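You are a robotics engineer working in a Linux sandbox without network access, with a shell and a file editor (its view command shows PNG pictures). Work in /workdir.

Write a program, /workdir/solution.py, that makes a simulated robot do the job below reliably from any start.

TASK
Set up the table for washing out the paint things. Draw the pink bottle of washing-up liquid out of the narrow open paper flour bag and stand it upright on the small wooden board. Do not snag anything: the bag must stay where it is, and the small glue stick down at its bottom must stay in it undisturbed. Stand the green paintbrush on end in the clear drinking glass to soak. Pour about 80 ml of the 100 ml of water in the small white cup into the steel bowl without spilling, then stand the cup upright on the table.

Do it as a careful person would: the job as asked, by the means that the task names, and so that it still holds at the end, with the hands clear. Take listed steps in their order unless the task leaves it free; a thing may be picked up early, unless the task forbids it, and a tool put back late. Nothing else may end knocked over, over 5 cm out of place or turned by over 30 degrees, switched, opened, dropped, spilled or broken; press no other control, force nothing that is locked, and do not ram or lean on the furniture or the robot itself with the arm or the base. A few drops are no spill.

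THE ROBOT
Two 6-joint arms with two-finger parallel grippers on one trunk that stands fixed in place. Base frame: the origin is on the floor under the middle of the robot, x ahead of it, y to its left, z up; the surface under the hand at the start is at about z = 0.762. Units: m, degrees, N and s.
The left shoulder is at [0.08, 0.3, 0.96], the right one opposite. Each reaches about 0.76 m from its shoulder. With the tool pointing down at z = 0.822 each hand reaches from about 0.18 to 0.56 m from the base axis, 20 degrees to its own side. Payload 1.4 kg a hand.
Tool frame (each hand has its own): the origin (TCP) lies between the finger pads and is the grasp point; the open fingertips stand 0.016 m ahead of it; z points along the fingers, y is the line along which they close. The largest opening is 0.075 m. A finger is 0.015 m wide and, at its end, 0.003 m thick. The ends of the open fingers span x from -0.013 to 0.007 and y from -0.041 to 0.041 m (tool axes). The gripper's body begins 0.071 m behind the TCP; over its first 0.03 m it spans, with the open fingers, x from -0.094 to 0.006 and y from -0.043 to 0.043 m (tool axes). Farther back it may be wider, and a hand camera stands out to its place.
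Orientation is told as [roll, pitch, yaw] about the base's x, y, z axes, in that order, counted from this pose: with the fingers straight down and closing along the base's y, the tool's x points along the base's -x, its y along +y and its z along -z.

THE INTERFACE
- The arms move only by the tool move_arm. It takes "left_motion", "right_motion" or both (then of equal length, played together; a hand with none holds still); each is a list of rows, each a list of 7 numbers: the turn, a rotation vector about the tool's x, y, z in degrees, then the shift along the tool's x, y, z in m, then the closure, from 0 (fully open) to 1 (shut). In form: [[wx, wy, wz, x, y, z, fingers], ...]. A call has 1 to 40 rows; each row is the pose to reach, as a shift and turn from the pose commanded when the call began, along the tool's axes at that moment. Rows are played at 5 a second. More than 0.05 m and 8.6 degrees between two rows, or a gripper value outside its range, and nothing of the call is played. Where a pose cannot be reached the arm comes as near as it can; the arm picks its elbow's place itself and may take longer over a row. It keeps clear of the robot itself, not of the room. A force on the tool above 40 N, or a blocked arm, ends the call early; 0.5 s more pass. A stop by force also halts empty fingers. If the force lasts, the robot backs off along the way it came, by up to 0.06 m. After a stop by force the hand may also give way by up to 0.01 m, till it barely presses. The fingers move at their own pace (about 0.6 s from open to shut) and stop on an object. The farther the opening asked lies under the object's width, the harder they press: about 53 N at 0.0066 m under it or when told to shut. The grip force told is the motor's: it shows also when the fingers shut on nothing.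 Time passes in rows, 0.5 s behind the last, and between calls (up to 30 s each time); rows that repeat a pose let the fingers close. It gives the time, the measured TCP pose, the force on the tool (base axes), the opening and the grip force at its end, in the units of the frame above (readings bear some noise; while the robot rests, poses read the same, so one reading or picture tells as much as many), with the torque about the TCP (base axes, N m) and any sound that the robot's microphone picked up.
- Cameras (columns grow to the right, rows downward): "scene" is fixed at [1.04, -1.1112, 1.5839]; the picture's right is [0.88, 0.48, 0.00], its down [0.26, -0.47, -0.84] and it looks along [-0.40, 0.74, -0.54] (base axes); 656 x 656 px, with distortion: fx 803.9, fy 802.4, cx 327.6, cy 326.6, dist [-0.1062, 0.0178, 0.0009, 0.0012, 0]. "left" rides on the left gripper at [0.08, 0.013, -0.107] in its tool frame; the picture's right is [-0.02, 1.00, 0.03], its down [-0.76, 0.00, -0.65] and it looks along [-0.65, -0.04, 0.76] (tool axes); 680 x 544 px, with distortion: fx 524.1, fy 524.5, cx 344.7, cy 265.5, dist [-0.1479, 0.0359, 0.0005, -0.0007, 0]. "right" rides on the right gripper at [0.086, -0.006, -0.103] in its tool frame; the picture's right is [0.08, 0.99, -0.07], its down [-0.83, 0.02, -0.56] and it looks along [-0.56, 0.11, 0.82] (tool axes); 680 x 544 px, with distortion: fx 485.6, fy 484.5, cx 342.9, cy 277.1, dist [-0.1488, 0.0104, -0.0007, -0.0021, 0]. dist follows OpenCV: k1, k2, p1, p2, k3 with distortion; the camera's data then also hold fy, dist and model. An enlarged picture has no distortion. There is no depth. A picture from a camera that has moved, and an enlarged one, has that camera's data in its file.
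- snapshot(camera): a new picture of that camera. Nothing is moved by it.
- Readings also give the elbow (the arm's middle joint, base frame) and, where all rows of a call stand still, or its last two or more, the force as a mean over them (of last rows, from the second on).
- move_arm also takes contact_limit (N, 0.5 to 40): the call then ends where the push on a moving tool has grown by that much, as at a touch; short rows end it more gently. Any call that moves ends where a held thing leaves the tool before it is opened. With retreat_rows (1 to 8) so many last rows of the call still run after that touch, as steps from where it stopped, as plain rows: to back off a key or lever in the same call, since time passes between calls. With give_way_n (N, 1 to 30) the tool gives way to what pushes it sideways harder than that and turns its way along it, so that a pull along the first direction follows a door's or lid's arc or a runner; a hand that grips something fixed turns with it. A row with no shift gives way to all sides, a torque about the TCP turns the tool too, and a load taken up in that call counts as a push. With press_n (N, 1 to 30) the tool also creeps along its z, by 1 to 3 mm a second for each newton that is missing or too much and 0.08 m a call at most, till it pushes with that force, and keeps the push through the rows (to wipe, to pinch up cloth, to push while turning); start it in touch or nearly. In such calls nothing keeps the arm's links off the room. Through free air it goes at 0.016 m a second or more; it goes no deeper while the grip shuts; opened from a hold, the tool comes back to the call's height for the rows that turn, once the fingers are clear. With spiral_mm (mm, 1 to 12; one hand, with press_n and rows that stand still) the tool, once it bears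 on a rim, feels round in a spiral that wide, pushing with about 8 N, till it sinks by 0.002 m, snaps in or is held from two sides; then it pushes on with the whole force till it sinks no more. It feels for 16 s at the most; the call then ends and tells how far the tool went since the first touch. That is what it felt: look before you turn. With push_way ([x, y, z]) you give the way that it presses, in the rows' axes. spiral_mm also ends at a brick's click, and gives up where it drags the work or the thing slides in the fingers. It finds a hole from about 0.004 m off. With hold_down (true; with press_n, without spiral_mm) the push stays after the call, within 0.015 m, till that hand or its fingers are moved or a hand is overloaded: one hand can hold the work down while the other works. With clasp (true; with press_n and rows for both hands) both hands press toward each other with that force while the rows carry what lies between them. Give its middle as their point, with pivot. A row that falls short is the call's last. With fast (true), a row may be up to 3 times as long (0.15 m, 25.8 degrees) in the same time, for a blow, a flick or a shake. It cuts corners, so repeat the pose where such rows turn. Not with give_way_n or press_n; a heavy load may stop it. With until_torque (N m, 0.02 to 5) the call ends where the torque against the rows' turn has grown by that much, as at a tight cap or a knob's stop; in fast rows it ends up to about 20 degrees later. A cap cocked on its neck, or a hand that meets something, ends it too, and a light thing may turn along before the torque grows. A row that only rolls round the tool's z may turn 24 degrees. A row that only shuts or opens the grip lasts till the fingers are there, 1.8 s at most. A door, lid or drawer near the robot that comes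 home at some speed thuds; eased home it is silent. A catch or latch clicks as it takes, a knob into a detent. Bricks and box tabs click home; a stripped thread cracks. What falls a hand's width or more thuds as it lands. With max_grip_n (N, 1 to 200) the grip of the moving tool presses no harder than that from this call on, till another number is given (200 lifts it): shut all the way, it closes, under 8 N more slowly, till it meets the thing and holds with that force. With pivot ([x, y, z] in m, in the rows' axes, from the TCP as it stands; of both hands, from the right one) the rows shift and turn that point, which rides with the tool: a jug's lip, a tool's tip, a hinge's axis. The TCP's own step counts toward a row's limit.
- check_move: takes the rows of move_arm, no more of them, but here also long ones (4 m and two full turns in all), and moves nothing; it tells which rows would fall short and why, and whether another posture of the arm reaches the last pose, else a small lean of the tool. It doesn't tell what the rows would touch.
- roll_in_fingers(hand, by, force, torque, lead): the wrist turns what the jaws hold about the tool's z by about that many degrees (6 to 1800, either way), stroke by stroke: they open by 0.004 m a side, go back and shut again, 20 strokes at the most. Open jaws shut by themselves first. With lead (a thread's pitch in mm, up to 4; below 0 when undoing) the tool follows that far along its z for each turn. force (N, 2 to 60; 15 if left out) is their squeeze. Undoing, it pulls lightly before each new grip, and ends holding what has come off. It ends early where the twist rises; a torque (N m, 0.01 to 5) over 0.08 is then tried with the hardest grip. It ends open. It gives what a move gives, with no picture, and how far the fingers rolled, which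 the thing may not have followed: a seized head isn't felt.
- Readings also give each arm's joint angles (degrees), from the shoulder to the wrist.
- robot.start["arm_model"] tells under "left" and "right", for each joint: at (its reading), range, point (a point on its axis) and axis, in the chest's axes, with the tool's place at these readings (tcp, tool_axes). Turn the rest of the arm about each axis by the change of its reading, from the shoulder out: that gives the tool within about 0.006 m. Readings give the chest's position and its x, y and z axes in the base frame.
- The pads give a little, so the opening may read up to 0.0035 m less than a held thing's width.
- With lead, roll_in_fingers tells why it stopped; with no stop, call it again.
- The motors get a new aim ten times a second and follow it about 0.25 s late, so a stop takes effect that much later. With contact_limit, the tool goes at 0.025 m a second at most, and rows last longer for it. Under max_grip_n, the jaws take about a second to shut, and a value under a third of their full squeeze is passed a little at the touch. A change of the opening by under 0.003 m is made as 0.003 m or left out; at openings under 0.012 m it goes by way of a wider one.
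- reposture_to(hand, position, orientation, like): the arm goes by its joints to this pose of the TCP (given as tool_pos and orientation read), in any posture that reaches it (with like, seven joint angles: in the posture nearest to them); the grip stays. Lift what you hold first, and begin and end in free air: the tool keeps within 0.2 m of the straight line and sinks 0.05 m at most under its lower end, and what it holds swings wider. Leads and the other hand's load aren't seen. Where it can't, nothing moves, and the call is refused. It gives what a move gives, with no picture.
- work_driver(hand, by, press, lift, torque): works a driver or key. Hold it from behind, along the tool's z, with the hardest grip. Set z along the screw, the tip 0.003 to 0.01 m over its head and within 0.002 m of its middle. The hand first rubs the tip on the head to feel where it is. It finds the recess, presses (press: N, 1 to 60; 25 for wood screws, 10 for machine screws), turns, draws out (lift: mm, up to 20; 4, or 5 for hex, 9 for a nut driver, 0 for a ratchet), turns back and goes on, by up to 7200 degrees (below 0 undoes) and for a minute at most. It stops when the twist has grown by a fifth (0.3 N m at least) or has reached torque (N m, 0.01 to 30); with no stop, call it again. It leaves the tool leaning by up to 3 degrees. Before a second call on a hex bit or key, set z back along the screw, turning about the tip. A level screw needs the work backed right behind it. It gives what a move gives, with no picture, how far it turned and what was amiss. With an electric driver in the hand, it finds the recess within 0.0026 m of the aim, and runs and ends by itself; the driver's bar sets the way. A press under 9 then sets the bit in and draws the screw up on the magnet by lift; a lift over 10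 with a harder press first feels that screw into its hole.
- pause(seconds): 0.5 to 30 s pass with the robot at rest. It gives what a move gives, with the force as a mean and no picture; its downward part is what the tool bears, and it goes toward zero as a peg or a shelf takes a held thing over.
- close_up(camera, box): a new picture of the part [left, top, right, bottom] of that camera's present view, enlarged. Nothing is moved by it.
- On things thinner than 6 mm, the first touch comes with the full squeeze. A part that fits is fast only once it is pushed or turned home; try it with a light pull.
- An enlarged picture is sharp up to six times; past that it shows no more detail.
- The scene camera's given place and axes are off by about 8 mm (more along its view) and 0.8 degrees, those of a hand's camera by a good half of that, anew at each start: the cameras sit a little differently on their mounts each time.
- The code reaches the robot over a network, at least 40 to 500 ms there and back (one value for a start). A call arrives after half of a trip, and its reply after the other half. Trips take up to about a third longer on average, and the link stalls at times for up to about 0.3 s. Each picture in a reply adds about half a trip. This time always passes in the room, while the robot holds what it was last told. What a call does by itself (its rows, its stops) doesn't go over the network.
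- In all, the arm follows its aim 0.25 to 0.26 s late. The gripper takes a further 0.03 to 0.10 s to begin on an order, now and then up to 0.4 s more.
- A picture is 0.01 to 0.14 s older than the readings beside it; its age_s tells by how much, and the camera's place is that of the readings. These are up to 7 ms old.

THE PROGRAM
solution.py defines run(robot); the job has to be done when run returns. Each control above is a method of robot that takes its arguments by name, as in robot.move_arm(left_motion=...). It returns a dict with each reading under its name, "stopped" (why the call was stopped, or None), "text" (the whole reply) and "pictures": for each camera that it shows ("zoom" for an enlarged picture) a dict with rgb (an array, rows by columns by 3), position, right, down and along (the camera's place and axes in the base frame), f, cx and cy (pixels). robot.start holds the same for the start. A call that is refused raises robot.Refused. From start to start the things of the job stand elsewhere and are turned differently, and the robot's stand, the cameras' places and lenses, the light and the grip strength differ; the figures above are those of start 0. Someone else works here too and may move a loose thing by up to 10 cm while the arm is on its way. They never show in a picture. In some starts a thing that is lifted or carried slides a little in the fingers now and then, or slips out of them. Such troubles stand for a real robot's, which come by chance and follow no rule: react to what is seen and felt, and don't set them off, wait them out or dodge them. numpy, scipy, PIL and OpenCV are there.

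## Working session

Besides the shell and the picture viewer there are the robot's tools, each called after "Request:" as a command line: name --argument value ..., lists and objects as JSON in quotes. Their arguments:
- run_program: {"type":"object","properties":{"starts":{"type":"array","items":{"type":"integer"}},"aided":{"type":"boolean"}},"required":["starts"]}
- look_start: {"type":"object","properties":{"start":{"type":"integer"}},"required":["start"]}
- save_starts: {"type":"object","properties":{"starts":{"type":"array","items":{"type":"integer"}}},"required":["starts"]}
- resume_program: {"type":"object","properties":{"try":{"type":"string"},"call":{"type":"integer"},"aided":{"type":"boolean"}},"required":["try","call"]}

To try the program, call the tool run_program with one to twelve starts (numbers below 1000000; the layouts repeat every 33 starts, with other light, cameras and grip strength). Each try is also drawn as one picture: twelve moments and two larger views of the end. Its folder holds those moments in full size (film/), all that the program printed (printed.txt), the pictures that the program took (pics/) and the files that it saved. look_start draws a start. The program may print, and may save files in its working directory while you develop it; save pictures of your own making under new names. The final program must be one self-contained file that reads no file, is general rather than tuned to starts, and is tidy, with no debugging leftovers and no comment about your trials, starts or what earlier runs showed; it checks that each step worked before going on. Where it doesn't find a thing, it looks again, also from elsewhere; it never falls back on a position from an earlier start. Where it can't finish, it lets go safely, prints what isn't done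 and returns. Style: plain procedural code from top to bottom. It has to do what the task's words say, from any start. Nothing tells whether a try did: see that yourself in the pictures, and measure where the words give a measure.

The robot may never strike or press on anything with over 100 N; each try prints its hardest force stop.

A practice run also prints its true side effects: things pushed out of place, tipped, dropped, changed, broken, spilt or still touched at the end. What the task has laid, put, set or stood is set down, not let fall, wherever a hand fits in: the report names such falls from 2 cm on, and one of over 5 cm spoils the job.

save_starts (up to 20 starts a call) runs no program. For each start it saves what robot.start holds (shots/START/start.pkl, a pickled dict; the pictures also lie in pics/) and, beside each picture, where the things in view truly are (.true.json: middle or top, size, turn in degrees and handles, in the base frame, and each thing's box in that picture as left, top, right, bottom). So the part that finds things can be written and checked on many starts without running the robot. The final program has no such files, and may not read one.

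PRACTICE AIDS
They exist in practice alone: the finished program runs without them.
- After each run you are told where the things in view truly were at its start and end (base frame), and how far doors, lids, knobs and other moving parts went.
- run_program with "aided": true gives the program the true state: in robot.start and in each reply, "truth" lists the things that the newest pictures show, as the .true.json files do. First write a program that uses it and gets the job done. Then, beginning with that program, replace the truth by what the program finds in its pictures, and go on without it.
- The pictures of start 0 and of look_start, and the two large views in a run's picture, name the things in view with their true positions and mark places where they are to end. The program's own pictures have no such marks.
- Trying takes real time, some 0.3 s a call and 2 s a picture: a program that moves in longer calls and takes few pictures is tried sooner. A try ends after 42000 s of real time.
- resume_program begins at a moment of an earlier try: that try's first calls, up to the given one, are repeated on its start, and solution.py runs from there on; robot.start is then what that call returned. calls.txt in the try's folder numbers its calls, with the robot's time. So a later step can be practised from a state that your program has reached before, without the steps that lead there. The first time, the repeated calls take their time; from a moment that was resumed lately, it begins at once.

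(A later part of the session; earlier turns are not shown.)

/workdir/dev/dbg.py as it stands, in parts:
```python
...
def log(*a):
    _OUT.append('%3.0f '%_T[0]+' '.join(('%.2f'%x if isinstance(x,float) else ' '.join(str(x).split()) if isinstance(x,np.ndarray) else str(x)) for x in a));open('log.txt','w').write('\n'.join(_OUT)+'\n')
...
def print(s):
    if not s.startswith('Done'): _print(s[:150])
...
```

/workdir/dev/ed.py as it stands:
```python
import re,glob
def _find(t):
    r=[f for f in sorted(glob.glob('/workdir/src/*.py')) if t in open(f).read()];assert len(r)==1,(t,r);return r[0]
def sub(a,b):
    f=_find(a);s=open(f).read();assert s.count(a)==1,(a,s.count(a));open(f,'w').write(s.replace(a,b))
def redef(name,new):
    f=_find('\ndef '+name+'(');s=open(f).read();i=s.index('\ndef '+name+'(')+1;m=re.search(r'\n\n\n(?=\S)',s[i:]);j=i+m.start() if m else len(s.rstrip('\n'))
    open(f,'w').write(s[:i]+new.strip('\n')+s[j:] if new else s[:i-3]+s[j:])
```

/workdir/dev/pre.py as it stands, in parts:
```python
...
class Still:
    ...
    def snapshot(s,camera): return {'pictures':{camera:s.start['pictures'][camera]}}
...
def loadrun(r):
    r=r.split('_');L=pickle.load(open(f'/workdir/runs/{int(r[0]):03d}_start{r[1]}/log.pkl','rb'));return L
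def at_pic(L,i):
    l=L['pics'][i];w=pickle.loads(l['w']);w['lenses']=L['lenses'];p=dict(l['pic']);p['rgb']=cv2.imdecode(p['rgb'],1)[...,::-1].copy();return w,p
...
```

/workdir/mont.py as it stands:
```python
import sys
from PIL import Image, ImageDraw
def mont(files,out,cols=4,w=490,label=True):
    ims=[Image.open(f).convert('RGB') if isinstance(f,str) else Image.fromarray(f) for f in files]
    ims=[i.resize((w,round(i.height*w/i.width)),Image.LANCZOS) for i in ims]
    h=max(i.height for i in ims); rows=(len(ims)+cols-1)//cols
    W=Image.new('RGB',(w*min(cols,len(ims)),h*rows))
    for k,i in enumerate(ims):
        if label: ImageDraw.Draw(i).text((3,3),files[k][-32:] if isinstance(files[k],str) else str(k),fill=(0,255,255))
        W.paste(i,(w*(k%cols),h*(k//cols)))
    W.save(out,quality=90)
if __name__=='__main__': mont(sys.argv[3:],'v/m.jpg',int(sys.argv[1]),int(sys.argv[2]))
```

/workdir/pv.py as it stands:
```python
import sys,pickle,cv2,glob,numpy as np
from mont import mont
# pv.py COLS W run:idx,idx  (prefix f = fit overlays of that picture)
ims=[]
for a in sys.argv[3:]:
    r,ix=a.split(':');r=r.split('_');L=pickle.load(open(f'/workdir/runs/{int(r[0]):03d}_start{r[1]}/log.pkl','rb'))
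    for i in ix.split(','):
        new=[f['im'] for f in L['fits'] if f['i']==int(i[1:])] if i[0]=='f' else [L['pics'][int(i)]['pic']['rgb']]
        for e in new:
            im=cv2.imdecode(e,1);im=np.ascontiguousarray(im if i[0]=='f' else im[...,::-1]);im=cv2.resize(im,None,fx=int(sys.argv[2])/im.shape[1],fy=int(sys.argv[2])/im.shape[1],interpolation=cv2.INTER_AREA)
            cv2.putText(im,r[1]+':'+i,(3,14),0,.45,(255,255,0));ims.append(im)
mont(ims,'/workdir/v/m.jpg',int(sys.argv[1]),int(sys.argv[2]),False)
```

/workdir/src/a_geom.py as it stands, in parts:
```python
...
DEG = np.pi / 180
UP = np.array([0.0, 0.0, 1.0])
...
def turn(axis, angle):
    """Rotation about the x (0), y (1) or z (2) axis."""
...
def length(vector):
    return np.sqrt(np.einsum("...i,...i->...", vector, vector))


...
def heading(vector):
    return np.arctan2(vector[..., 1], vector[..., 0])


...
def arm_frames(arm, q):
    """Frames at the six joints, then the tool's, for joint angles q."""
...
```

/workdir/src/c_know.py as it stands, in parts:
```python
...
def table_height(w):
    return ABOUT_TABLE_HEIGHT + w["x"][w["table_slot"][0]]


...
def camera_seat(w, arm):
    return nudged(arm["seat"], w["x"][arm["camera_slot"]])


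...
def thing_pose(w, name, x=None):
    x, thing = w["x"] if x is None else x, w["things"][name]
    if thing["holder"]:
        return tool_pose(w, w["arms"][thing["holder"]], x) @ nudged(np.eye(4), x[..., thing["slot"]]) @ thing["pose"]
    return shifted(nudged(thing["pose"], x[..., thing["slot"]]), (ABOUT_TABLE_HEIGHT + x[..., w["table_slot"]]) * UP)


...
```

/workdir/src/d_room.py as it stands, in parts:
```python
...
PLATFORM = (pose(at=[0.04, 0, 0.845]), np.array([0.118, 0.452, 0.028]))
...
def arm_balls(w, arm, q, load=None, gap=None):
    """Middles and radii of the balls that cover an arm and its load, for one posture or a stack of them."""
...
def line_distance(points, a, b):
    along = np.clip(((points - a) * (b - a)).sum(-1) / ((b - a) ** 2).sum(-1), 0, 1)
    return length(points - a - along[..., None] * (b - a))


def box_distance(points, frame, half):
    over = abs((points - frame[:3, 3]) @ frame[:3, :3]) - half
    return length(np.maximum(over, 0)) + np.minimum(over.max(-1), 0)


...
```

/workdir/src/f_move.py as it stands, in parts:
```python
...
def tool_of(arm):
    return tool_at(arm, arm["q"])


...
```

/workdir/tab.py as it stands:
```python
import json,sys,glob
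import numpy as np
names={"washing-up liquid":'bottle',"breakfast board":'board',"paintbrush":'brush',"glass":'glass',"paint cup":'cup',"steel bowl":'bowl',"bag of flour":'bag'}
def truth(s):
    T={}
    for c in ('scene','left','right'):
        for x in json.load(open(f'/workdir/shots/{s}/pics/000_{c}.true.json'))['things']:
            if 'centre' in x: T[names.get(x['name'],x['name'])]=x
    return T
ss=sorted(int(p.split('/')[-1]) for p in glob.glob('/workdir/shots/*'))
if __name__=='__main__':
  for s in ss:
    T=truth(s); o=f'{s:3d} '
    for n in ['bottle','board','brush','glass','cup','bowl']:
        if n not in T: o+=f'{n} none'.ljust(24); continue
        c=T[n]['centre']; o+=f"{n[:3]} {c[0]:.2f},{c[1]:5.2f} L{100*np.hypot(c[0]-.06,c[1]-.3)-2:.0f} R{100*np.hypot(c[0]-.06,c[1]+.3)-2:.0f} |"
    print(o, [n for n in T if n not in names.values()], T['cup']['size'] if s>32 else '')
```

```bash
cd /workdir
cat > lg <<'E'
#!/bin/bash
# lg 8_18 [t0 t1] [all]
r=${1%_*};s=${1#*_};f=/workdir/runs/$(printf %03d $r)_start$s/log.txt
if [ -n "$4" ]; then cat $f; else grep -v '     \. ' $f; fi | awk -v a=${2:-0} -v b=${3:-9999} '($1+0>=a && $1+0<=b) || ($1+0==0 && a==0)' | sed 's/  */ /g' | cut -c1-190
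E
chmod +x lg; ./lg 8_18
```

```text
 30 things bag [-5 2 0] bowl [-220 888 0] board [-4 -5 0] bottle [-3 -4 0] cup [-2 -2 0] brush [-2 -4 0] glass [-1 -3 0]
 30 == bottle_onto_board
 38 plan bottle left 5.21 direct [ 20.1 68.2 48.5 -28. 88.5 0.4]
 65 at grip off [-1.1 -0.8 2. -0.2 -0.1 -0.2] gap 75.0 #25 err [-2.7 -2.4 0.4] tilt 0 0 bag [0.754, 0.031, 0.863] 0
 71 extra weight -0.12
 76 draw off [-0.3 -0.4 -3.5 0.3 0.2 0. ] gap 29.9 #26 err [-2.9 -2.5 -0.9] tilt 0 1 bag [0.754, 0.031, 0.863] 0
 80 draw off [ 0.4 -1.2 -2.3 0.2 0.1 -0.1] gap 29.9 #27 err [-3. -2.4 -2.7] tilt 0 0 bag [0.754, 0.031, 0.863] 0
 82 draw off [ 0.1 -1.1 -4.3 0.4 1. -0.2] gap 29.9 #28 err [-3.5 -3. -1.3] tilt 4 4 bag [0.754, 0.031, 0.863] 0
 86 draw off [ 0.4 1.5 -7.9 0.8 1.7 0.1] gap 29.9 #29 err [-0.3 -3.6 -0.1] tilt 6 8 bag [0.754, 0.031, 0.863] 0
 90 draw off [ 2. -0.3 -10.7 0.7 1.7 -0.2] gap 29.9 #30 err [ 3.4 -6.6 -0.3] tilt 8 13 bag [0.754, 0.031, 0.863] 0
 92 grip change [ 1.8 2. -1.2] off [ 0.5 -0.5 -2.1 -0. 0.9 -0.1] gap 29.9 #33 err [-13.3 2.3 -1.1] tilt 9 1 bag [0.754, 0.031, 0.863] 0
103 grip change [ 1. 0.2 -1.5] off [ 0.2 -0.8 -0.6 -0. 0.8 -0.3] gap 29.9 #45 err [-9.8 0.1 -1.7] tilt 7 1 bag [0.754, 0.031, 0.863] 0
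112 down off [ 0.4 1.2 1. -0.1 0.2 0.3] gap 29.9 #46 err [-9.8 -0.7 -1.1] tilt 5 0 bag [0.754, 0.031, 0.863] 0
123 == brush_into_glass
123 plan brush left 2.59 direct [ 9.7 60.2 61.2 41.3 63.5 -53.8]
151 at grip off [ 1.4 1.7 3. 0.1 -0.2 -0. ] gap 39.6 #58 err [-4.4 -1.3 1. ] tilt 0 0
158 lifted off [ 0.5 0.2 1.7 0. -0.6 0.3] gap 11.4 #59 err [-3.7 -0.7 2.6] tilt 14 0
158 grip change [-1.7 0.4 0.9] off [ 0.5 0.2 1.7 0. -0.6 0.3] gap 11.4 #61 err [-3.4 -2.3 2.4] tilt 15 1
168 grip change [ 1.1 -0.9 -0.6] off [ 0.8 1.4 1.7 0.2 -0.6 0.3] gap 11.2 #66 err [-3.8 -0.2 0.6] tilt 89 89
182 leaning off [ 0.4 1.1 2.2 -0.9 -0.8 -0.2] gap 11.2 #67 err [-3.3 -0.5 1. ] tilt 78 77
201 == pour_water
205 level picture 73
210 plan cup right 6.30 relay [11.3 60.7 65.4 1.5 91.6 1.4]
241 at grip off [-1. -0.7 -1.5 -0.2 0.2 0. ] gap 75.0 #83 err [-5.4 -0.1 1. ] tilt 0 0
246 extra weight 0.63
250 lifted off [ 2.4 0.1 0.5 0. -0.9 0.2] gap 63.2 #84 err [-5.9 -0.9 1.7] tilt 1 1
250 grip change [0.5 0.7 0.2] off [ 2.4 0.1 0.5 0. -0.9 0.2] gap 63.2 #87 err [-5.6 -0.2 0.6] tilt 1 1
264 down off [-0.2 1.7 0.1 0.2 -0.6 0.1] gap 63.2 #88 err [-5.7 -0.5 -0.6] tilt 1 1
274 plan cup left 2.42 direct [31.5 63.7 63.9 -2. 89.5 0.2]
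301 at grip off [-0.9 -0.9 -0. -0.2 0.1 0.2] gap 75.0 #100 err [-5. -1.3 0.9] tilt 0 0
306 extra weight -0.71
312 lifted off [-1.9 0. -4.3 0.4 0.4 0. ] gap 66.0 #101 err [-4.5 -0.5 3. ] tilt 1 0
312 grip change [0.3 0.5 0.7] off [-2. 0. -4.3 0.4 0.4 0. ] gap 66.0 #104 err [-4.3 -0.9 2.3] tilt 1 1
319 !! ['stopped in row 11 (left hand): the held thing left the tool; the commanded pose is now the measured one']
319 TROUBLE pour_water the left arm was stopped (stopped in row 11 (left hand): the held thing left the tool; the commanded pose is now the measured one)
321 TROUBLE recover the cup has slipped out of the fingers
321 == pour_water
325 not confirmed: cup gone
330 level picture 111
338 plan cup left 2.50 direct [ 27. 50.1 90. -12.9 89.2 -0.1]
364 at grip off [ 5.9 -2.1 6.5 -1. -1.8 0.1] gap 0.0 #123 err [-5.2 -0.5 0.5] tilt 0 0
365 TROUBLE pour_water the fingers missed the cup
376 == pour_water
382 level picture 126
389 plan cup left 2.54 direct [ 28.4 49.7 91.4 -13.6 95.4 4.5]
414 at grip off [ 3.1 -1.2 2.8 -0.2 -0.6 0.3] gap 74.6 #142 err [-4.7 -1.4 -0.3] tilt 0 0
419 extra weight 0.75
425 lifted off [-2. 1.6 -7.1 0.2 0.5 -0.2] gap 65.8 #143 err [ 0.7 -2.4 14.5] tilt 1 1
425 grip change [12.9 4.1 -1.1] off [-2. 1.6 -7.1 0.2 0.5 -0.2] gap 65.8 #146 err [-3.4 -1.5 1.6] tilt 1 0
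447 grip change [0. 0. 0.] off [-3.8 1.4 2.6 0.8 0.5 0.1] gap 65.5 #150 err [-5.1 2.5 1.1] tilt 2 1
447 pour psi 9 lip [-3.7 22.9 82. ] 74.01 grip [ 6.8 5.4 53.5] pitch 37
451 grip change [ 3. -1.1 -0.8] off [-1.5 0.4 1.8 0.6 1.2 0.3] gap 65.5 #154 err [-4.5 -0.5 -0.5] tilt 16 16
460 grip change [0.1 0.1 0.4] off [-1.9 -1.1 2. 0.1 1.5 -0.6] gap 65.5 #158 err [-4.5 -0.6 0.4] tilt 40 40
472 grip change [ 0.1 -0.9 -2.1] off [-4.4 -2.5 -2.2 -0.3 1.2 -0.1] gap 64.3 #162 err [-3.5 0.4 0.3] tilt 58 59
481 poured 68.4 off [-2.4 0.2 -1.5 0.2 1.1 -0.3] gap 64.1 #163 err [-4.3 0.3 0. ] tilt 67 68
492 grip change [0. 0. 0.] off [-6.2 -3.6 -7.7 -1. 2.2 -0.8] gap 64.1 #164 err [-4.3 -0.3 1. ] tilt 3 2
516 down off [ 1.9 -0.5 2.5 -0.2 -0.8 0.1] gap 62.2 #167 err [-2.3 -1.9 0.6] tilt 1 1
526 level picture 169
529 end; pictures 170 moves 195 cpu 53.94
```

```bash
cd /workdir && ./lg 8_18 0 9999 all | grep bowl | head -40 | awk '{printf "%s | ", $0}'; echo; python3 pv.py 4 400 8_18:0,f2,f3,105,106,107,108,109; ./lg 8_18 312 330 all | grep -v '!!\|TROUBLE' | awk '{printf "%s | ", $0}'
```

```text
 10 . 2 scene bowl 0.86 misfit 7  |  21 . 8 left bowl poor 0.13 |  30 things bag [-5 2 0] bowl [-220 888 0] board [-4 -5 0] bottle [-3 -4 0] cup [-2 -2 0] brush [-2 -4 0] glass [-1 -3 0] |  30 . 14 scene bowl 0.71 misfit 1  | 123 . 49 scene bowl 0.86 misfit 0  | 205 . 74 scene bowl 0.86 misfit 1  | 205 . 76 scene bowl 0.86 misfit 1  | 268 . 89 scene bowl 0.86 misfit 1  | 268 . 91 scene bowl 0.86 misfit 1  | 280 . 93 left bowl poor 0.16 | 280 . 94 left bowl poor 0.16 | 280 . 95 scene bowl 0.86 misfit 0  | 312 . 105 scene bowl 0.86 misfit 1  | 330 . 112 scene bowl 0.79 misfit 1  | 330 . 114 scene bowl 0.81 misfit 1  | 343 . 116 left bowl poor 0.17 | 343 . 117 left bowl poor 0.18 | 343 . 118 scene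 bowl 0.86 misfit 0  | 382 . 127 scene bowl 0.83 misfit 1  | 382 . 133 scene bowl 0.84 misfit 0  | 394 . 135 left bowl poor 0.24 | 394 . 136 left bowl poor 0.20 | 394 . 137 scene bowl 0.84 misfit 0  | 425 . 147 scene bowl 0.86 misfit 1  | 447 . 149 scene bowl 0.72 misfit 0  | 451 . 151 scene bowl 0.72 misfit 0  | 460 . 155 scene bowl 0.82 misfit 1  | 472 . 159 scene bowl 0.81 misfit 0  | 492 . 165 scene bowl 0.69 misfit 2  | 
312 lifted off [-1.9 0. -4.3 0.4 0.4 0. ] gap 66.0 #101 err [-4.5 -0.5 3. ] tilt 1 0 | 312 . 102 left cup 0.76 misfit 0  | 312 . 103 scene cup 0.59 misfit 2  | 312 grip change [0.3 0.5 0.7] off [-2. 0. -4.3 0.4 0.4 0. ] gap 66.0 #104 err [-4.3 -0.9 2.3] tilt 1 1 | 312 . 105 scene bowl 0.86 misfit 1  | 312 . 105 scene board 0.74 misfit 2  | 312 . 105 scene cup 0.63 misfit 3  | 312 . 105 scene bottle 0.66 misfit 0  | 312 . 105 scene glass 0.57 misfit 2  | 312 . 105 scene brush 0.80 misfit 1  | 312 . 106 scene bag 0.62 misfit 2  | 321 == pour_water | 321 . 107 scene cup poor 0.07 | 325 . 108 right cup poor 0.18 | 325 not confirmed: cup gone | 325 . 110 scene cup 0.85 misfit 1  | 330 level picture 111 | 330 . 111 left cup 0.85 misfit 0  | 330 . 112 scene bowl 0.79 misfit 1  | 330 . 112 scene board 0.75 misfit 2  | 330 . 112 scene cup 0.85 misfit 2  | 330 . 112 scene bottle 0.66 misfit 0  | 330 . 112 scene glass 0.55 misfit 1  | 330 . 112 scene brush 0.81 misfit 1  | 330 . 113 scene bag 0.62 misfit 2  | 330 . 114 scene bowl 0.81 misfit 1  | 330 . 115 scene cup 0.85 misfit 1  | 
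```

View /workdir/v/m.jpg

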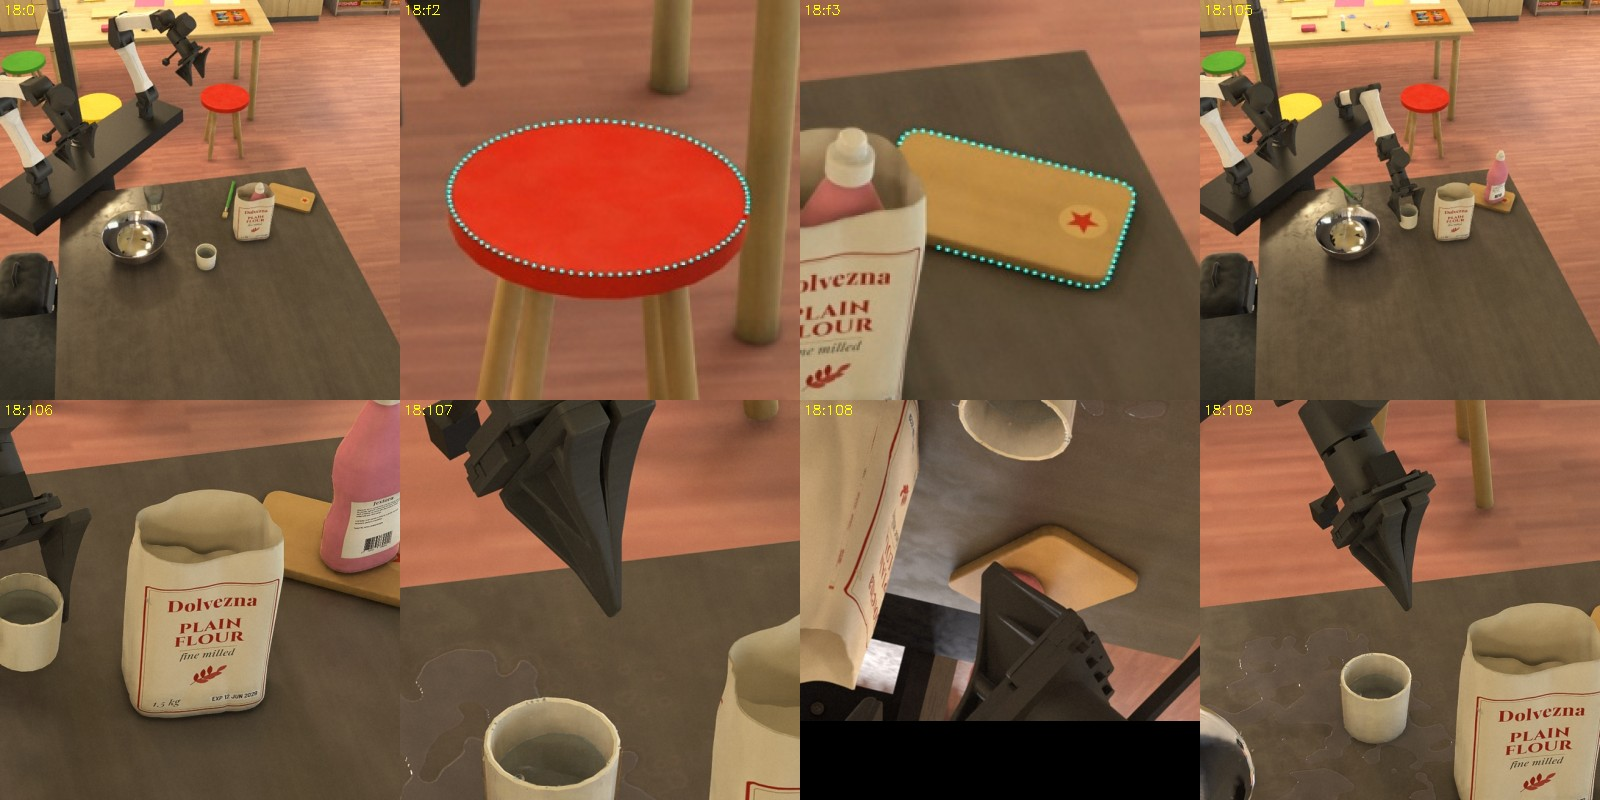

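```bash
cd /workdir && ./lg 8_23 45 75 all | awk '{printf "%s | ", $0}' | cut -c1-1500; echo; echo; ./lg 8_12 | grep -v 'draw\|grip change' | sed -n 1,32p; echo; ./lg 8_5 200 | head -9; ./lg 8_17 190 | head -9; ./lg 8_29 260 | grep -v 'grip change'
```

```text
 45 . 21 right bottle poor 0.32 |  45 . 22 scene bottle 0.67 misfit 0  |  51 . 23 right bottle poor 0.22 |  51 . 24 scene bottle 0.67 misfit 0  |  55 . 25 scene bottle poor 0.53 |  60 . 26 left bottle poor 0.12 |  60 not confirmed: bottle gone |  60 . 28 right bottle poor 0.17 |  60 . 29 right bottle poor 0.24 |  60 . 30 right bottle poor 0.16 |  60 . 31 right bottle poor 0.20 |  60 . 33 scene bottle poor 0.52 |  60 . 34 scene bottle poor 0.29 |  60 . 35 scene bottle poor 0.21 |  60 . 36 scene bottle poor 0.16 |  60 . 38 left bottle poor 0.11 |  60 . 39 left bottle poor 0.25 |  60 . 40 left bottle poor 0.26 |  60 . 41 left bottle poor 0.29 |  60 TROUBLE bottle_onto_board the bottle is no longer where it was | 


 32 things bag [-6 2 3] bowl [-3 1 3] board [-7 -1 2] bottle [-7 1 2] cup [-4 2 3] brush [39 21 2] glass [-4 2 3]
 32 == bottle_onto_board
 49 plan bottle right 2.03 direct [ 1.6 -2.7 143.8 -36.4 89.8 -0. ]
 75 not confirmed: bottle gone
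 75 TROUBLE bottle_onto_board the bottle is no longer where it was
107 things bag [-1 5 3] bowl [-3 0 3] board [-6 -1 3] cup [-4 1 3] brush [-5 0 2] glass [-3 1 3] bottle [-5 0 2]
107 == bottle_onto_board
118 plan bottle right 2.04 direct [ 1.6 -2.2 142.9 -35.5 89.8 -0. ]
140 not confirmed: bottle gone
140 TROUBLE bottle_onto_board the bottle is no longer where it was
173 things bag [-1 6 2] bowl [-3 1 2] board [-6 -1 2] cup [-4 1 2] brush [-6 0 2] glass [-3 1 2] bottle [-6 0 2]
173 == bottle_onto_board
184 plan bottle right 2.03 direct [ 1.5 -2.1 143.5 -36.7 89.7 -0.1]
219 not confirmed: bottle hidden
220 at grip off [ 0.3 0.5 0.6 -0.1 -0.1 0. ] gap 74.9 #103 err [-4.9 -1.5 2.2] tilt 0 0 bag [0.492, -0.295, 0.858] 0
228 extra weight 0.61
269 down off [ 0.5 0.3 2.3 0.5 -0.6 -0.1] gap 29.8 #118 err [-3.8 -2.8 2.5] tilt 1 1 bag [0.492, -0.295, 0.858] 0
278 == brush_into_glass
278 plan brush right 6.93 relay [ 1.6 12.4 145.5 30. 92.5 -22.6]
316 at grip off [-0.2 0.8 2.3 0.1 0. 0.2] gap 39.6 #129 err [-3.6 -1.2 1.3] tilt 0 0
325 lifted off [ 1.6 -0.5 -0.3 0.2 -0.3 0.2] gap 12.0 #130 err [-3.2 -1.5 1.4] tilt 1 1
346 down off [-0.5 0.4 1.1 0.4 -0.1 -0.1] gap 12.0 #133 err [-1.9 -1.7 1. ] tilt 2 1
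362 plan brush right 2.12 direct [ 40.2 17.5 145.7 27.4 107.7 -62.4]
378 !! ["right hand out of reach, approached as far as the arm can: row 3 (row 3: the arm would meet the robot's body; short by 0.006 m and 0.0 degrees)"]
378 TROUBLE brush_into_glass the right arm was stopped (out of reach)
385 == brush_into_glass
385 plan brush right 2.15 direct [ 40. 15.7 147.2 25.6 106.4 -62.4]
405 !! ["right hand out of reach, approached as far as the arm can: row 4 (row 4: the arm would meet the robot's body; short by 0.004 m and 0.0 degrees)"]
405 TROUBLE brush_into_glass the right arm was stopped (out of reach)
412 == brush_into_glass
412 plan brush right 2.09 direct [ 40.3 16.8 146. 26.9 106.3 -62. ]
431 !! ["right hand out of reach, approached as far as the arm can: row 4 (row 4: the arm would meet the robot's body; short by 0.005 m and 0.0 degrees)"]

206 leaning off [ 0.2 1.6 0.2 -0.7 -0.2 0.3] gap 10.9 #62 err [ 2.9 5.2 -0.5] tilt 77 77
229 == pour_water
235 level picture 68
244 plan cup right 8.93 slide [11.2 85.9 28.9 -6.3 96.1 2.1]
281 at grip off [-2.1 -2. -6.3 -0.1 0.9 -0.2] gap 74.9 #77 err [1.9 7.7 1.9] tilt 0 0
286 TROUBLE pour_water the fingers missed the cup
300 == pour_water
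300 not confirmed: cup gone
306 level picture 83
194 plan cup right 10.32 slide [21.1 83.6 28.9 2.6 81.6 -3.4]
232 at grip off [ 0.3 1.2 4.3 -0.1 -0.2 -0. ] gap 75.1 #79 err [-8. 2.7 3.4] tilt 0 0
237 TROUBLE pour_water the fingers missed the cup
249 == pour_water
251 not confirmed: cup gone
257 level picture 84
264 TROUBLE pour_water no way was found to take and use the cup
264 == pour_water
279 level picture 93
285 leaning off [-1.5 2.3 2.8 0.1 -0.2 0.3] gap 11.5 #79 err [-5.5 12.4 -4.8] tilt 93 90
310 == pour_water
314 level picture 86
322 plan cup right 1.27 slide [-12.4 41.1 107.7 -22.7 96.2 4.1]
360 at grip off [-1.3 0.2 -0.6 -0.1 0. -0. ] gap 74.4 #97 err [ 6.1 5.6 -1.2] tilt 0 0
374 down off [-0.4 0.7 1.1 -0.1 -0.4 0.1] gap 66.3 #98 err [ 6.2 4.9 -1.5] tilt 0 0
387 plan cup right 13.04 direct [-19.1 27.7 143.9 -55.2 74.9 -7.4]
415 at grip off [ 0.2 -0.3 0.4 -0.3 -0.1 0.1] gap 75.0 #110 err [ 6.8 4.6 -0.7] tilt 0 0
421 extra weight -0.21
427 lifted off [-0.2 0.4 -0.5 0.1 -0.1 -0.1] gap 62.6 #111 err [ 6.2 4.1 -0.6] tilt 1 0
427 TROUBLE pour_water the cup can't be brought to its place in this grip
447 down off [ 1.8 -1. 1. 0.1 -0.6 -0.1] gap 62.6 #122 err [ 6.6 5. -1.4] tilt 1 1
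456 == pour_water
461 level picture 124
469 plan cup right 13.94 direct [-10.5 27.8 143.7 -54.2 99.2 4.4]
498 at grip off [-0.9 -0.2 -1.5 -0. 0.2 0.1] gap 74.7 #134 err [ 6.6 4.7 -0.8] tilt 0 0
505 extra weight -0.00
508 lifted off [-2.5 -1.8 -1.9 -0.1 0.3 -0.1] gap 66.3 #135 err [ 5.5 3.6 -0.7] tilt 0 0
525 pour psi -71 lip [-74.6 -31.6 143.8] 99.94 grip [-11.1 3.2 50.5] pitch 26
569 poured 68.4 off [-0.1 -0.9 4.5 -0. -0.2 -0.1] gap 66.3 #160 err [-6.2 21.2 8. ] tilt 68 68
600 down off [ 1.6 1.5 2.3 -0.3 -0.8 0.2] gap 64.5 #166 err [ 4.2 4.5 -0. ] tilt 1 1
610 level picture 168
614 end; pictures 169 moves 182 cpu 82.12
```

```bash
cd /workdir && ./lg 8_12 66 75 all | head -8 | awk '{printf "%s | ", $0}'; ./lg 8_5 270 290 all | awk '{printf "%s | ", $0}' | cut -c1-600; python3 pv.py 6 300 8_23:21,f21,f23,f25,26,f26 8_12:f21,f22,f23,f24,f25,f26 8_5:76,77 8_17:78,79 8_29:160,79
```

```text
 70 . 32 right bottle poor 0.24 |  70 . 33 scene bottle poor 0.43 |  75 . 34 left bottle poor 0.54 |  75 not confirmed: bottle gone |  75 . 36 right bottle poor 0.30 |  75 . 37 right bottle poor 0.22 |  75 . 38 right bottle poor 0.23 |  75 . 39 right bottle poor 0.38 | 270 . 75 right cup 0.74 misfit 1  | 278 . 76 right cup 0.83 misfit 2  | 281 at grip off [-2.1 -2. -6.3 -0.1 0.9 -0.2] gap 74.9 #77 err [1.9 7.7 1.9] tilt 0 0 | 286 TROUBLE pour_water the fingers missed the cup | 
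```

View /workdir/v/m.jpg

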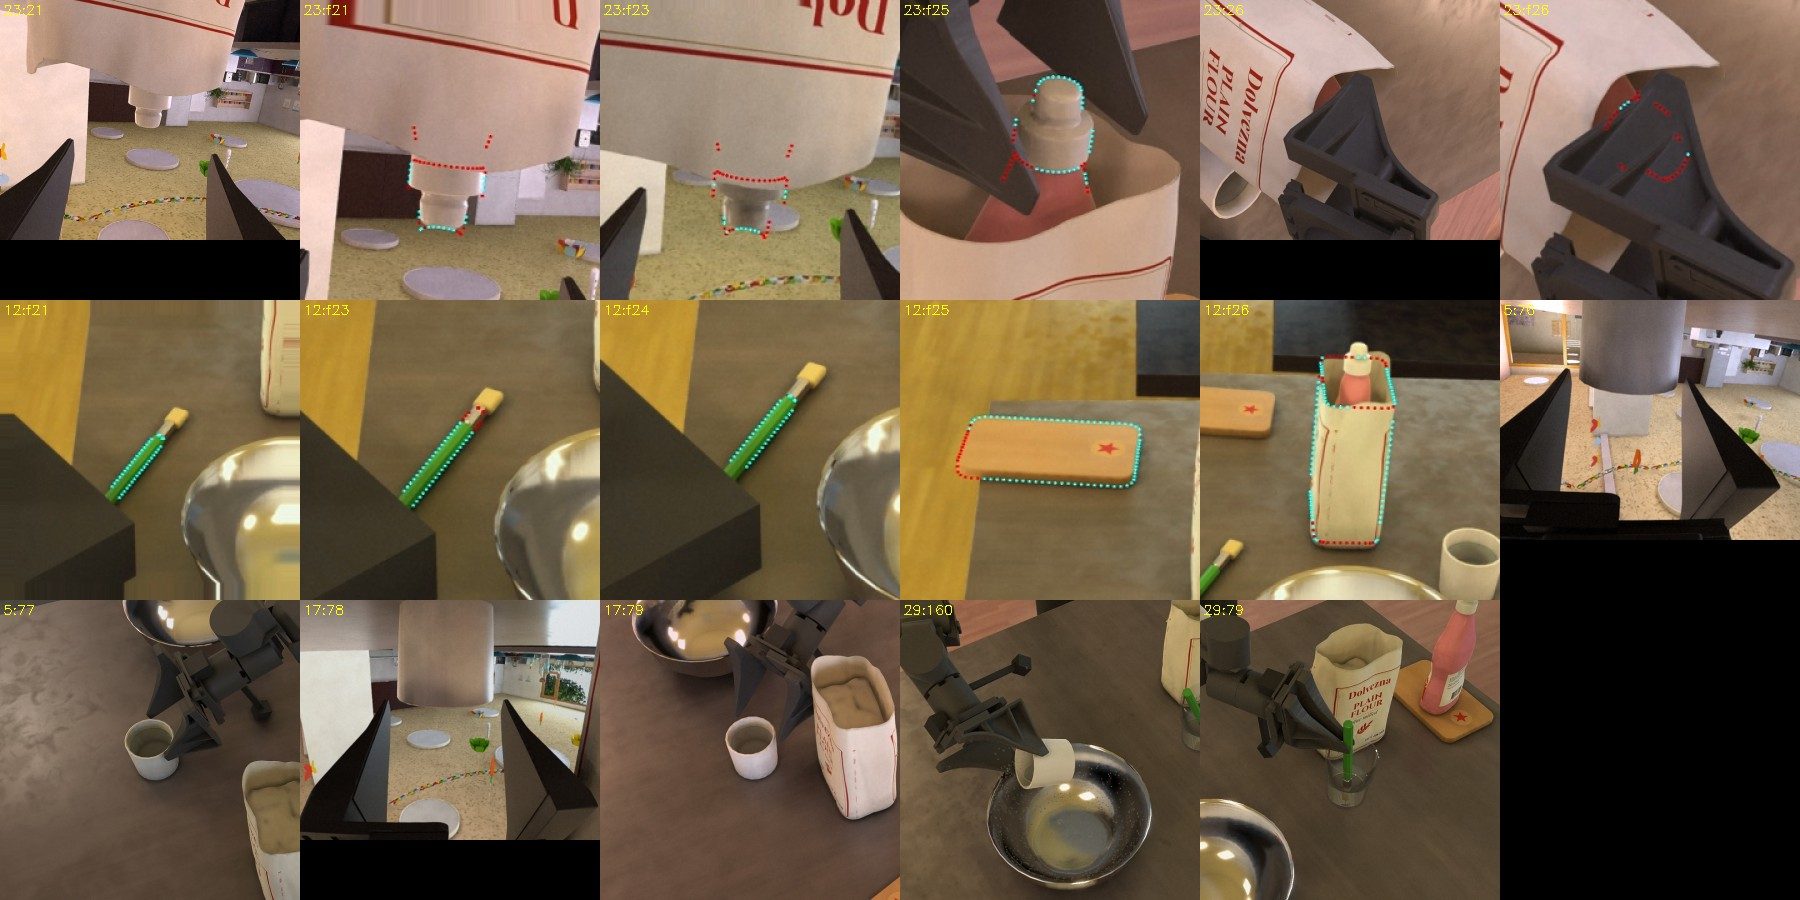

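```bash
cd /workdir && grep -n -E ' 2(7[0-9]|8[0-7])' runs/008_start5/calls.txt | cut -c1-150; grep -n -E ' 2(29|3[0-8])' runs/008_start17/calls.txt | cut -c1-150
cat > solution.py <<'E'
def run(robot):
    def show(tag,r):
        t=[x for x in robot.snapshot(camera='scene')['truth'] if x['name']=='paint cup' and 'centre' in x]
        print(tag,r['right_tool_pos'],r['right_finger_gap'],r['right_finger_force'],r['right_joint angles'][3],t and (t[0]['centre'],t[0]['tilt']),r['stopped'])
    show('start',robot.start)
    c=1-.058/.075
    show('shut',robot.move_arm(right_motion=[[0,0,0,0,0,0,c]]*2,max_grip_n=4));robot.snapshot(camera='right')
    for k in range(3): show('pull',robot.move_arm(right_motion=[[0,0,0,(-.0002 if k==0 else .0006)*i,0,-.002*i,c] for i in range(1,11)]))
    robot.snapshot(camera='right')
E
```

```text
148:148 270.1 s move_arm
149:149 270.6 s snapshot
150:150 274.3 s move_arm
151:151 275.7 s move_arm
152:152 277.1 s move_arm
153:153 278.5 s move_arm
154:154 278.9 s snapshot
155:155 280.8 s move_arm
156:156 281.3 s close_up
157:157 286.0 s move_arm
158:158 287.5 s move_arm
157:157 229.8 s move_arm
158:158 230.9 s move_arm
159:159 231.1 s snapshot
160:160 232.3 s move_arm
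161:161 232.5 s close_up
162:162 237.1 s move_arm
163:163 238.8 s move_arm
```

Request:
resume_program --try "008_start5" --call 156 --aided true

```text
start 5: the program ran to its end; ended at 298 s after 11 calls; force stops 0; side effects: none; picture: runs/009_start5/film.png
truly, at the start (base frame, m): washing-up liquid middle [0.695, 0.078, 0.873], turned -95.0 degrees; breakfast board middle [0.77, 0.28, 0.764], turned -96.0 degrees; paintbrush middle [0.535, -0.094, 0.764], turned 113.0 degrees; glass top [0.503, -0.233, 0.767], turned -102.0 degrees; paint cup middle [0.815, -0.176, 0.788], turned -142.0 degrees; steel bowl middle [0.685, -0.394, 0.804], turned -8.0 degrees; glass middle [0.503, -0.233, 0.806], turned -102.0 degrees; bag of flour middle [0.693, 0.063, 0.852], turned -95.0 degrees
truly, at the end (base frame, m): washing-up liquid middle [0.774, 0.277, 0.882], turned -77.0 degrees; breakfast board middle [0.77, 0.28, 0.764], turned -96.0 degrees; paintbrush middle [0.515, -0.26, 0.857], turned 113.0 degrees; glass top [0.503, -0.233, 0.767], turned -102.0 degrees; paint cup middle [0.821, -0.177, 0.788], turned -138.0 degrees; steel bowl middle [0.685, -0.394, 0.804], turned -8.0 degrees; glass middle [0.503, -0.233, 0.806], turned -102.0 degrees; bag of flour middle [0.693, 0.063, 0.852], turned -95.0 degrees
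start [0.7927, -0.179, 0.8187] 0.0749 0.1 31.0 ([0.815, -0.176, 0.788], 0) None
shut [0.7922, -0.1789, 0.8187] 0.0569 0.0 31.4 ([0.821, -0.177, 0.788], 0) None
pull [0.7735, -0.1814, 0.8244] 0.0569 0.0 48.9 ([0.821, -0.177, 0.788], 0) None
pull [0.7532, -0.1834, 0.8248] 0.0569 0.1 61.7 ([0.821, -0.177, 0.788], 0) None
pull [0.7332, -0.1859, 0.8256] 0.0569 0.1 71.8 ([0.821, -0.177, 0.788], 0) None
```

```bash
cd /workdir && ls runs/009_start5/pics | grep png | tr '\n' ' '; python3 - <<'E'
import cv2,glob
from mont import mont
f=sorted(glob.glob('/workdir/runs/009_start5/pics/*right.png'));a=cv2.imread(f[-2])[100:330,180:520,::-1]
g=sorted(glob.glob('/workdir/runs/008_start5/pics/15[56]*.png'));print(g);b=cv2.imread(g[-1])[...,::-1];h=b.shape[0];b=b[int(.25*h):int(.65*h),int(.35*h):int(.8*h)]
mont([a.copy(),b.copy()],'/workdir/v/m.jpg',2,700)
E
```

```text
189_zoom.png 190_scene.png 192_scene.png 193_right.png 195_scene.png 197_scene.png 199_scene.png 200_right.png []Traceback (most recent call last):
  File "<stdin>", line 4, in <module>
IndexError: list index out of range
```

View /workdir/v/m.jpg

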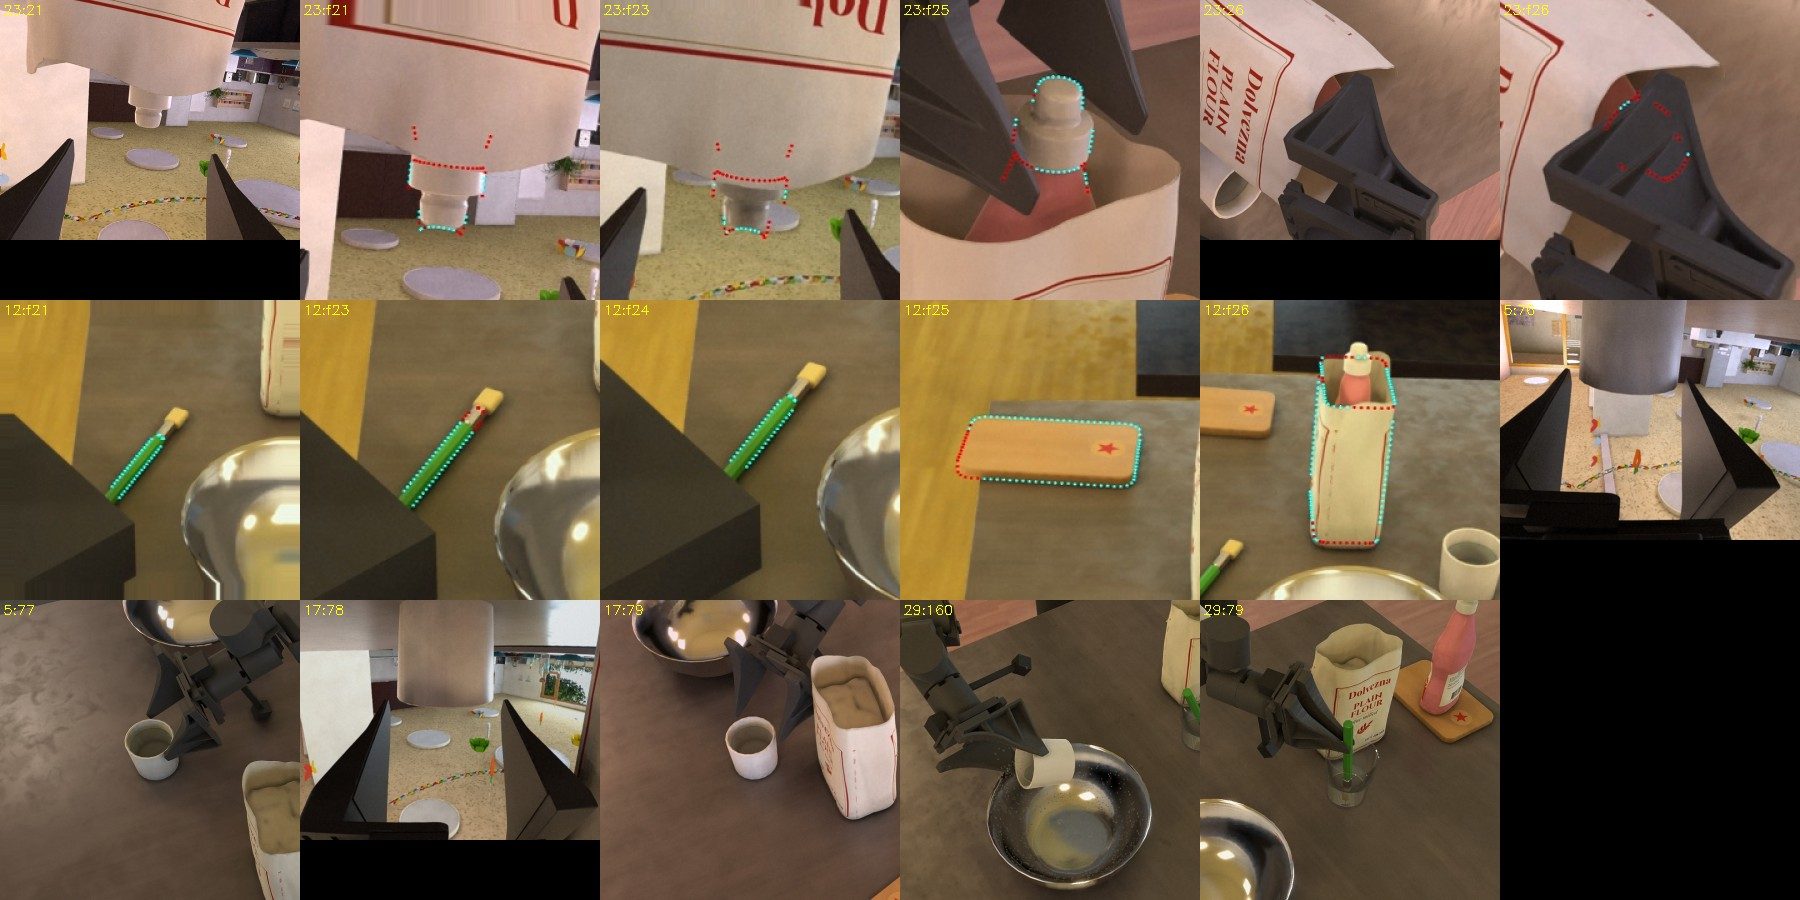

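```bash
cd /workdir && cat > /tmp/t.py <<'E'
exec(open('/workdir/dev/pre.py').read())
for r,i in (('8_5',77),('8_17',79),('8_29',110),('8_29',134),('8_18',83)):
    L=loadrun(r);w,p=at_pic(L,i);a=w['arms']['right'];t=tool_of(a);c=thing_pose(w,'cup')[:3,3]
    rel=(t[:3,3]-c)@turn(2,heading(t[:3,2]));P,rr=arm_balls(w,a,a['q'])
    print(r,'tcp',rel*1000,'pitch %.1f'%(np.arcsin(-t[2,2])/DEG),'cam clear %.1f'%(1000*(P[-1,2]-rr[-1]-table_height(w))),'R %.4f'%(length((c-a['base'][:3,3])[:2])-.02),'J3 %.1f'%(a['q'][2]/DEG),camera_seat(w,a)[:3,3]*1000)
E
python3 /tmp/t.py
```

```text
8_5 tcp [-25.12  -1.91  59.7 ] pitch 18.5 cam clear -4.2 R 0.7481 J3 31.2 [ 72.59  -2.84 -95.47]
8_17 tcp [-25.98   0.89  68.82] pitch 23.9 cam clear 5.0 R 0.7375 J3 29.8 [ 87.79  -6.33 -98.73]
8_29 tcp [-10.14  -0.32  56.4 ] pitch 24.4 cam clear 0.3 R 0.4239 J3 143.9 [  81.35    0.22 -100.53]
8_29 tcp [-11.63  -0.5   48.86] pitch 26.3 cam clear -2.7 R 0.4241 J3 143.8 [  81.43    0.1  -100.46]
8_18 tcp [-1.07 -0.51 49.26] pitch 36.9 cam clear 21.6 R 0.6290 J3 65.9 [  86.09   -8.92 -101.06]
```

```bash
cd /workdir && ./lg 8_29 250 286 all | grep -v 'scene b[oa]\|scene cup' | cut -c1-120 | awk '{printf "%s |", $0}'; echo; ./lg 8_29 508 590 all | grep -v 'scene bo[at]\|bag\|glass\|brush' | sed 's/off \[[^]]*\]//' | awk '{printf "%s |", $0}'; cat > /tmp/t.py <<'E'
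exec(open('/workdir/dev/pre.py').read())
L=loadrun('8_12');w,p=at_pic(L,140);a=w['arms']['right'];print()
for m in L['moves']:
    if 300<m['t']<317 or 366<m['t']<379:
        P,r=arm_balls(w,a,m['order']);d=box_distance(P,*PLATFORM)-r;el=arm_frames(a,m['order'])[2][:3,3];o=(line_distance(P,a['shoulder']-.05*UP,el)-r)[7:]
        print(m['t'],m['n'],m['order']/DEG,'plat %.0f ball %d own %.0f ball %d'%(d.min()*1e3,d.argmin(),o.min()*1e3,o.argmin()+7))
E
python3 /tmp/t.py
```

```text
267 . 75 scene glass 0.71 misfit 3  |267 . 76 scene brush 0.78 misfit 4  |267 . 77 left brush 0.62 misfit 7  |267 grip change [ 7.6 -1.3 0.2] off [ 0.7 -0.3 1.4 0.1 -0.3 -0.1] gap 11.5 #78 err [-2.2 8.8 -5. ] tilt 90 90 |285 leaning off [-1.5 2.3 2.8 0.1 -0.2 0.3] gap 11.5 #79 err [-5.5 12.4 -4.8] tilt 93 90 |
508 lifted  gap 66.3 #135 err [ 5.5 3.6 -0.7] tilt 0 0 |508 . 136 right cup 0.82 misfit 0  |508 . 137 scene cup 0.69 misfit 2  |508 grip change [0.7 0.2 0.3]  gap 66.3 #138 err [ 5.6 4.2 -1.4] tilt 0 0 |508 . 139 scene bowl 0.83 misfit 4  |508 . 139 scene cup 0.73 misfit 4  |525 . 141 right bowl poor 0.49 |525 . 142 scene bowl 0.80 misfit 9  |525 . 143 right cup 0.82 misfit 0  |525 . 144 scene cup poor 0.16 |525 grip change [-0.7 0.2 0.5]  gap 66.3 #145 err [-6.1 23.1 8.5] tilt 0 1 |525 pour psi -71 lip [-74.6 -31.6 143.8] 99.94 grip [-11.1 3.2 50.5] pitch 26 |537 . 146 right bowl poor 0.54 |537 . 147 scene bowl 0.76 misfit 9  |537 . 148 right cup 0.77 misfit 0  |537 . 149 scene cup poor 0.12 |537 grip change [0.4 0.4 0. ]  gap 66.3 #150 err [-4.8 22.8 8.2] tilt 18 18 |547 . 151 right bowl poor 0.43 |547 . 152 scene bowl 0.78 misfit 4  |547 . 153 right cup 0.83 misfit 0  |547 . 154 scene cup poor 0.11 |547 grip change [-0. -0.5 -0.6]  gap 66.3 #155 err [-6.3 22.5 8.1] tilt 39 39 |559 .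 156 scene bowl 0.74 misfit 1  |559 . 157 right cup 0.80 misfit 0  |559 . 158 scene cup poor 0.11 |559 grip change [-0.1 -0.1 0.2]  gap 66.3 #159 err [-7.2 23.6 9.6] tilt 61 62 |569 poured 68.4  gap 66.3 #160 err [-6.2 21.2 8. ] tilt 68 68 |581 . 161 right cup 0.85 misfit 0  |581 . 162 scene cup poor 0.18 |581 grip change [-0.2 0.4 -0.2]  gap 66.3 #163 err [-5.7 22.9 7.5] tilt 1 0 |581 . 164 scene bowl 0.75 misfit 6  |581 . 164 scene cup 0.73 misfit 93 REFUSED |
302.3 6 [  2.42  -0.77 133.88  53.19  92.14 -20.17] plat 57 ball 12 own 92 ball 51
304.7 5 [  2.12   3.28 138.88  44.11  92.22 -20.95] plat 54 ball 12 own 90 ball 51
306.0 2 [  1.82   1.81 139.07  44.62  92.   -21.44] plat 53 ball 12 own 90 ball 51
307.2 2 [  2.73   1.81 137.94  44.92  92.   -20.48] plat 59 ball 22 own 92 ball 51
308.5 2 [  2.12   2.7  137.94  44.92  92.   -20.48] plat 58 ball 12 own 91 ball 51
310.5 2 [  2.12   2.7  137.94  44.92  92.   -20.48] plat 58 ball 12 own 91 ball 51
312.6 6 [  1.75   9.75 143.76  32.35  92.07 -21.38] plat 25 ball 51 own 89 ball 51
313.9 2 [  1.75  10.12 142.95  32.86  92.14 -21.52] plat 26 ball 51 own 92 ball 51
316.3 5 [  1.54  13.76 145.24  27.37  92.16 -21.72] plat 7 ball 51 own 91 ball 51
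367.0 16 [-50.28 -10.88 127.01  52.6  121.4  -29.24] plat 74 ball 12 own 140 ball 51
372.0 17 [ 16.41  -7.99 118.17  71.55  95.42 -34.98] plat 98 ball 12 own 141 ball 51
376.1 13 [ 46.27   4.63 134.29  52.56 106.71 -55.47] plat 24 ball 34 own 150 ball 28
378.1 5 [ 43.97   8.66 139.03  43.28 107.03 -57.25] plat 19 ball 34 own 150 ball 28
```

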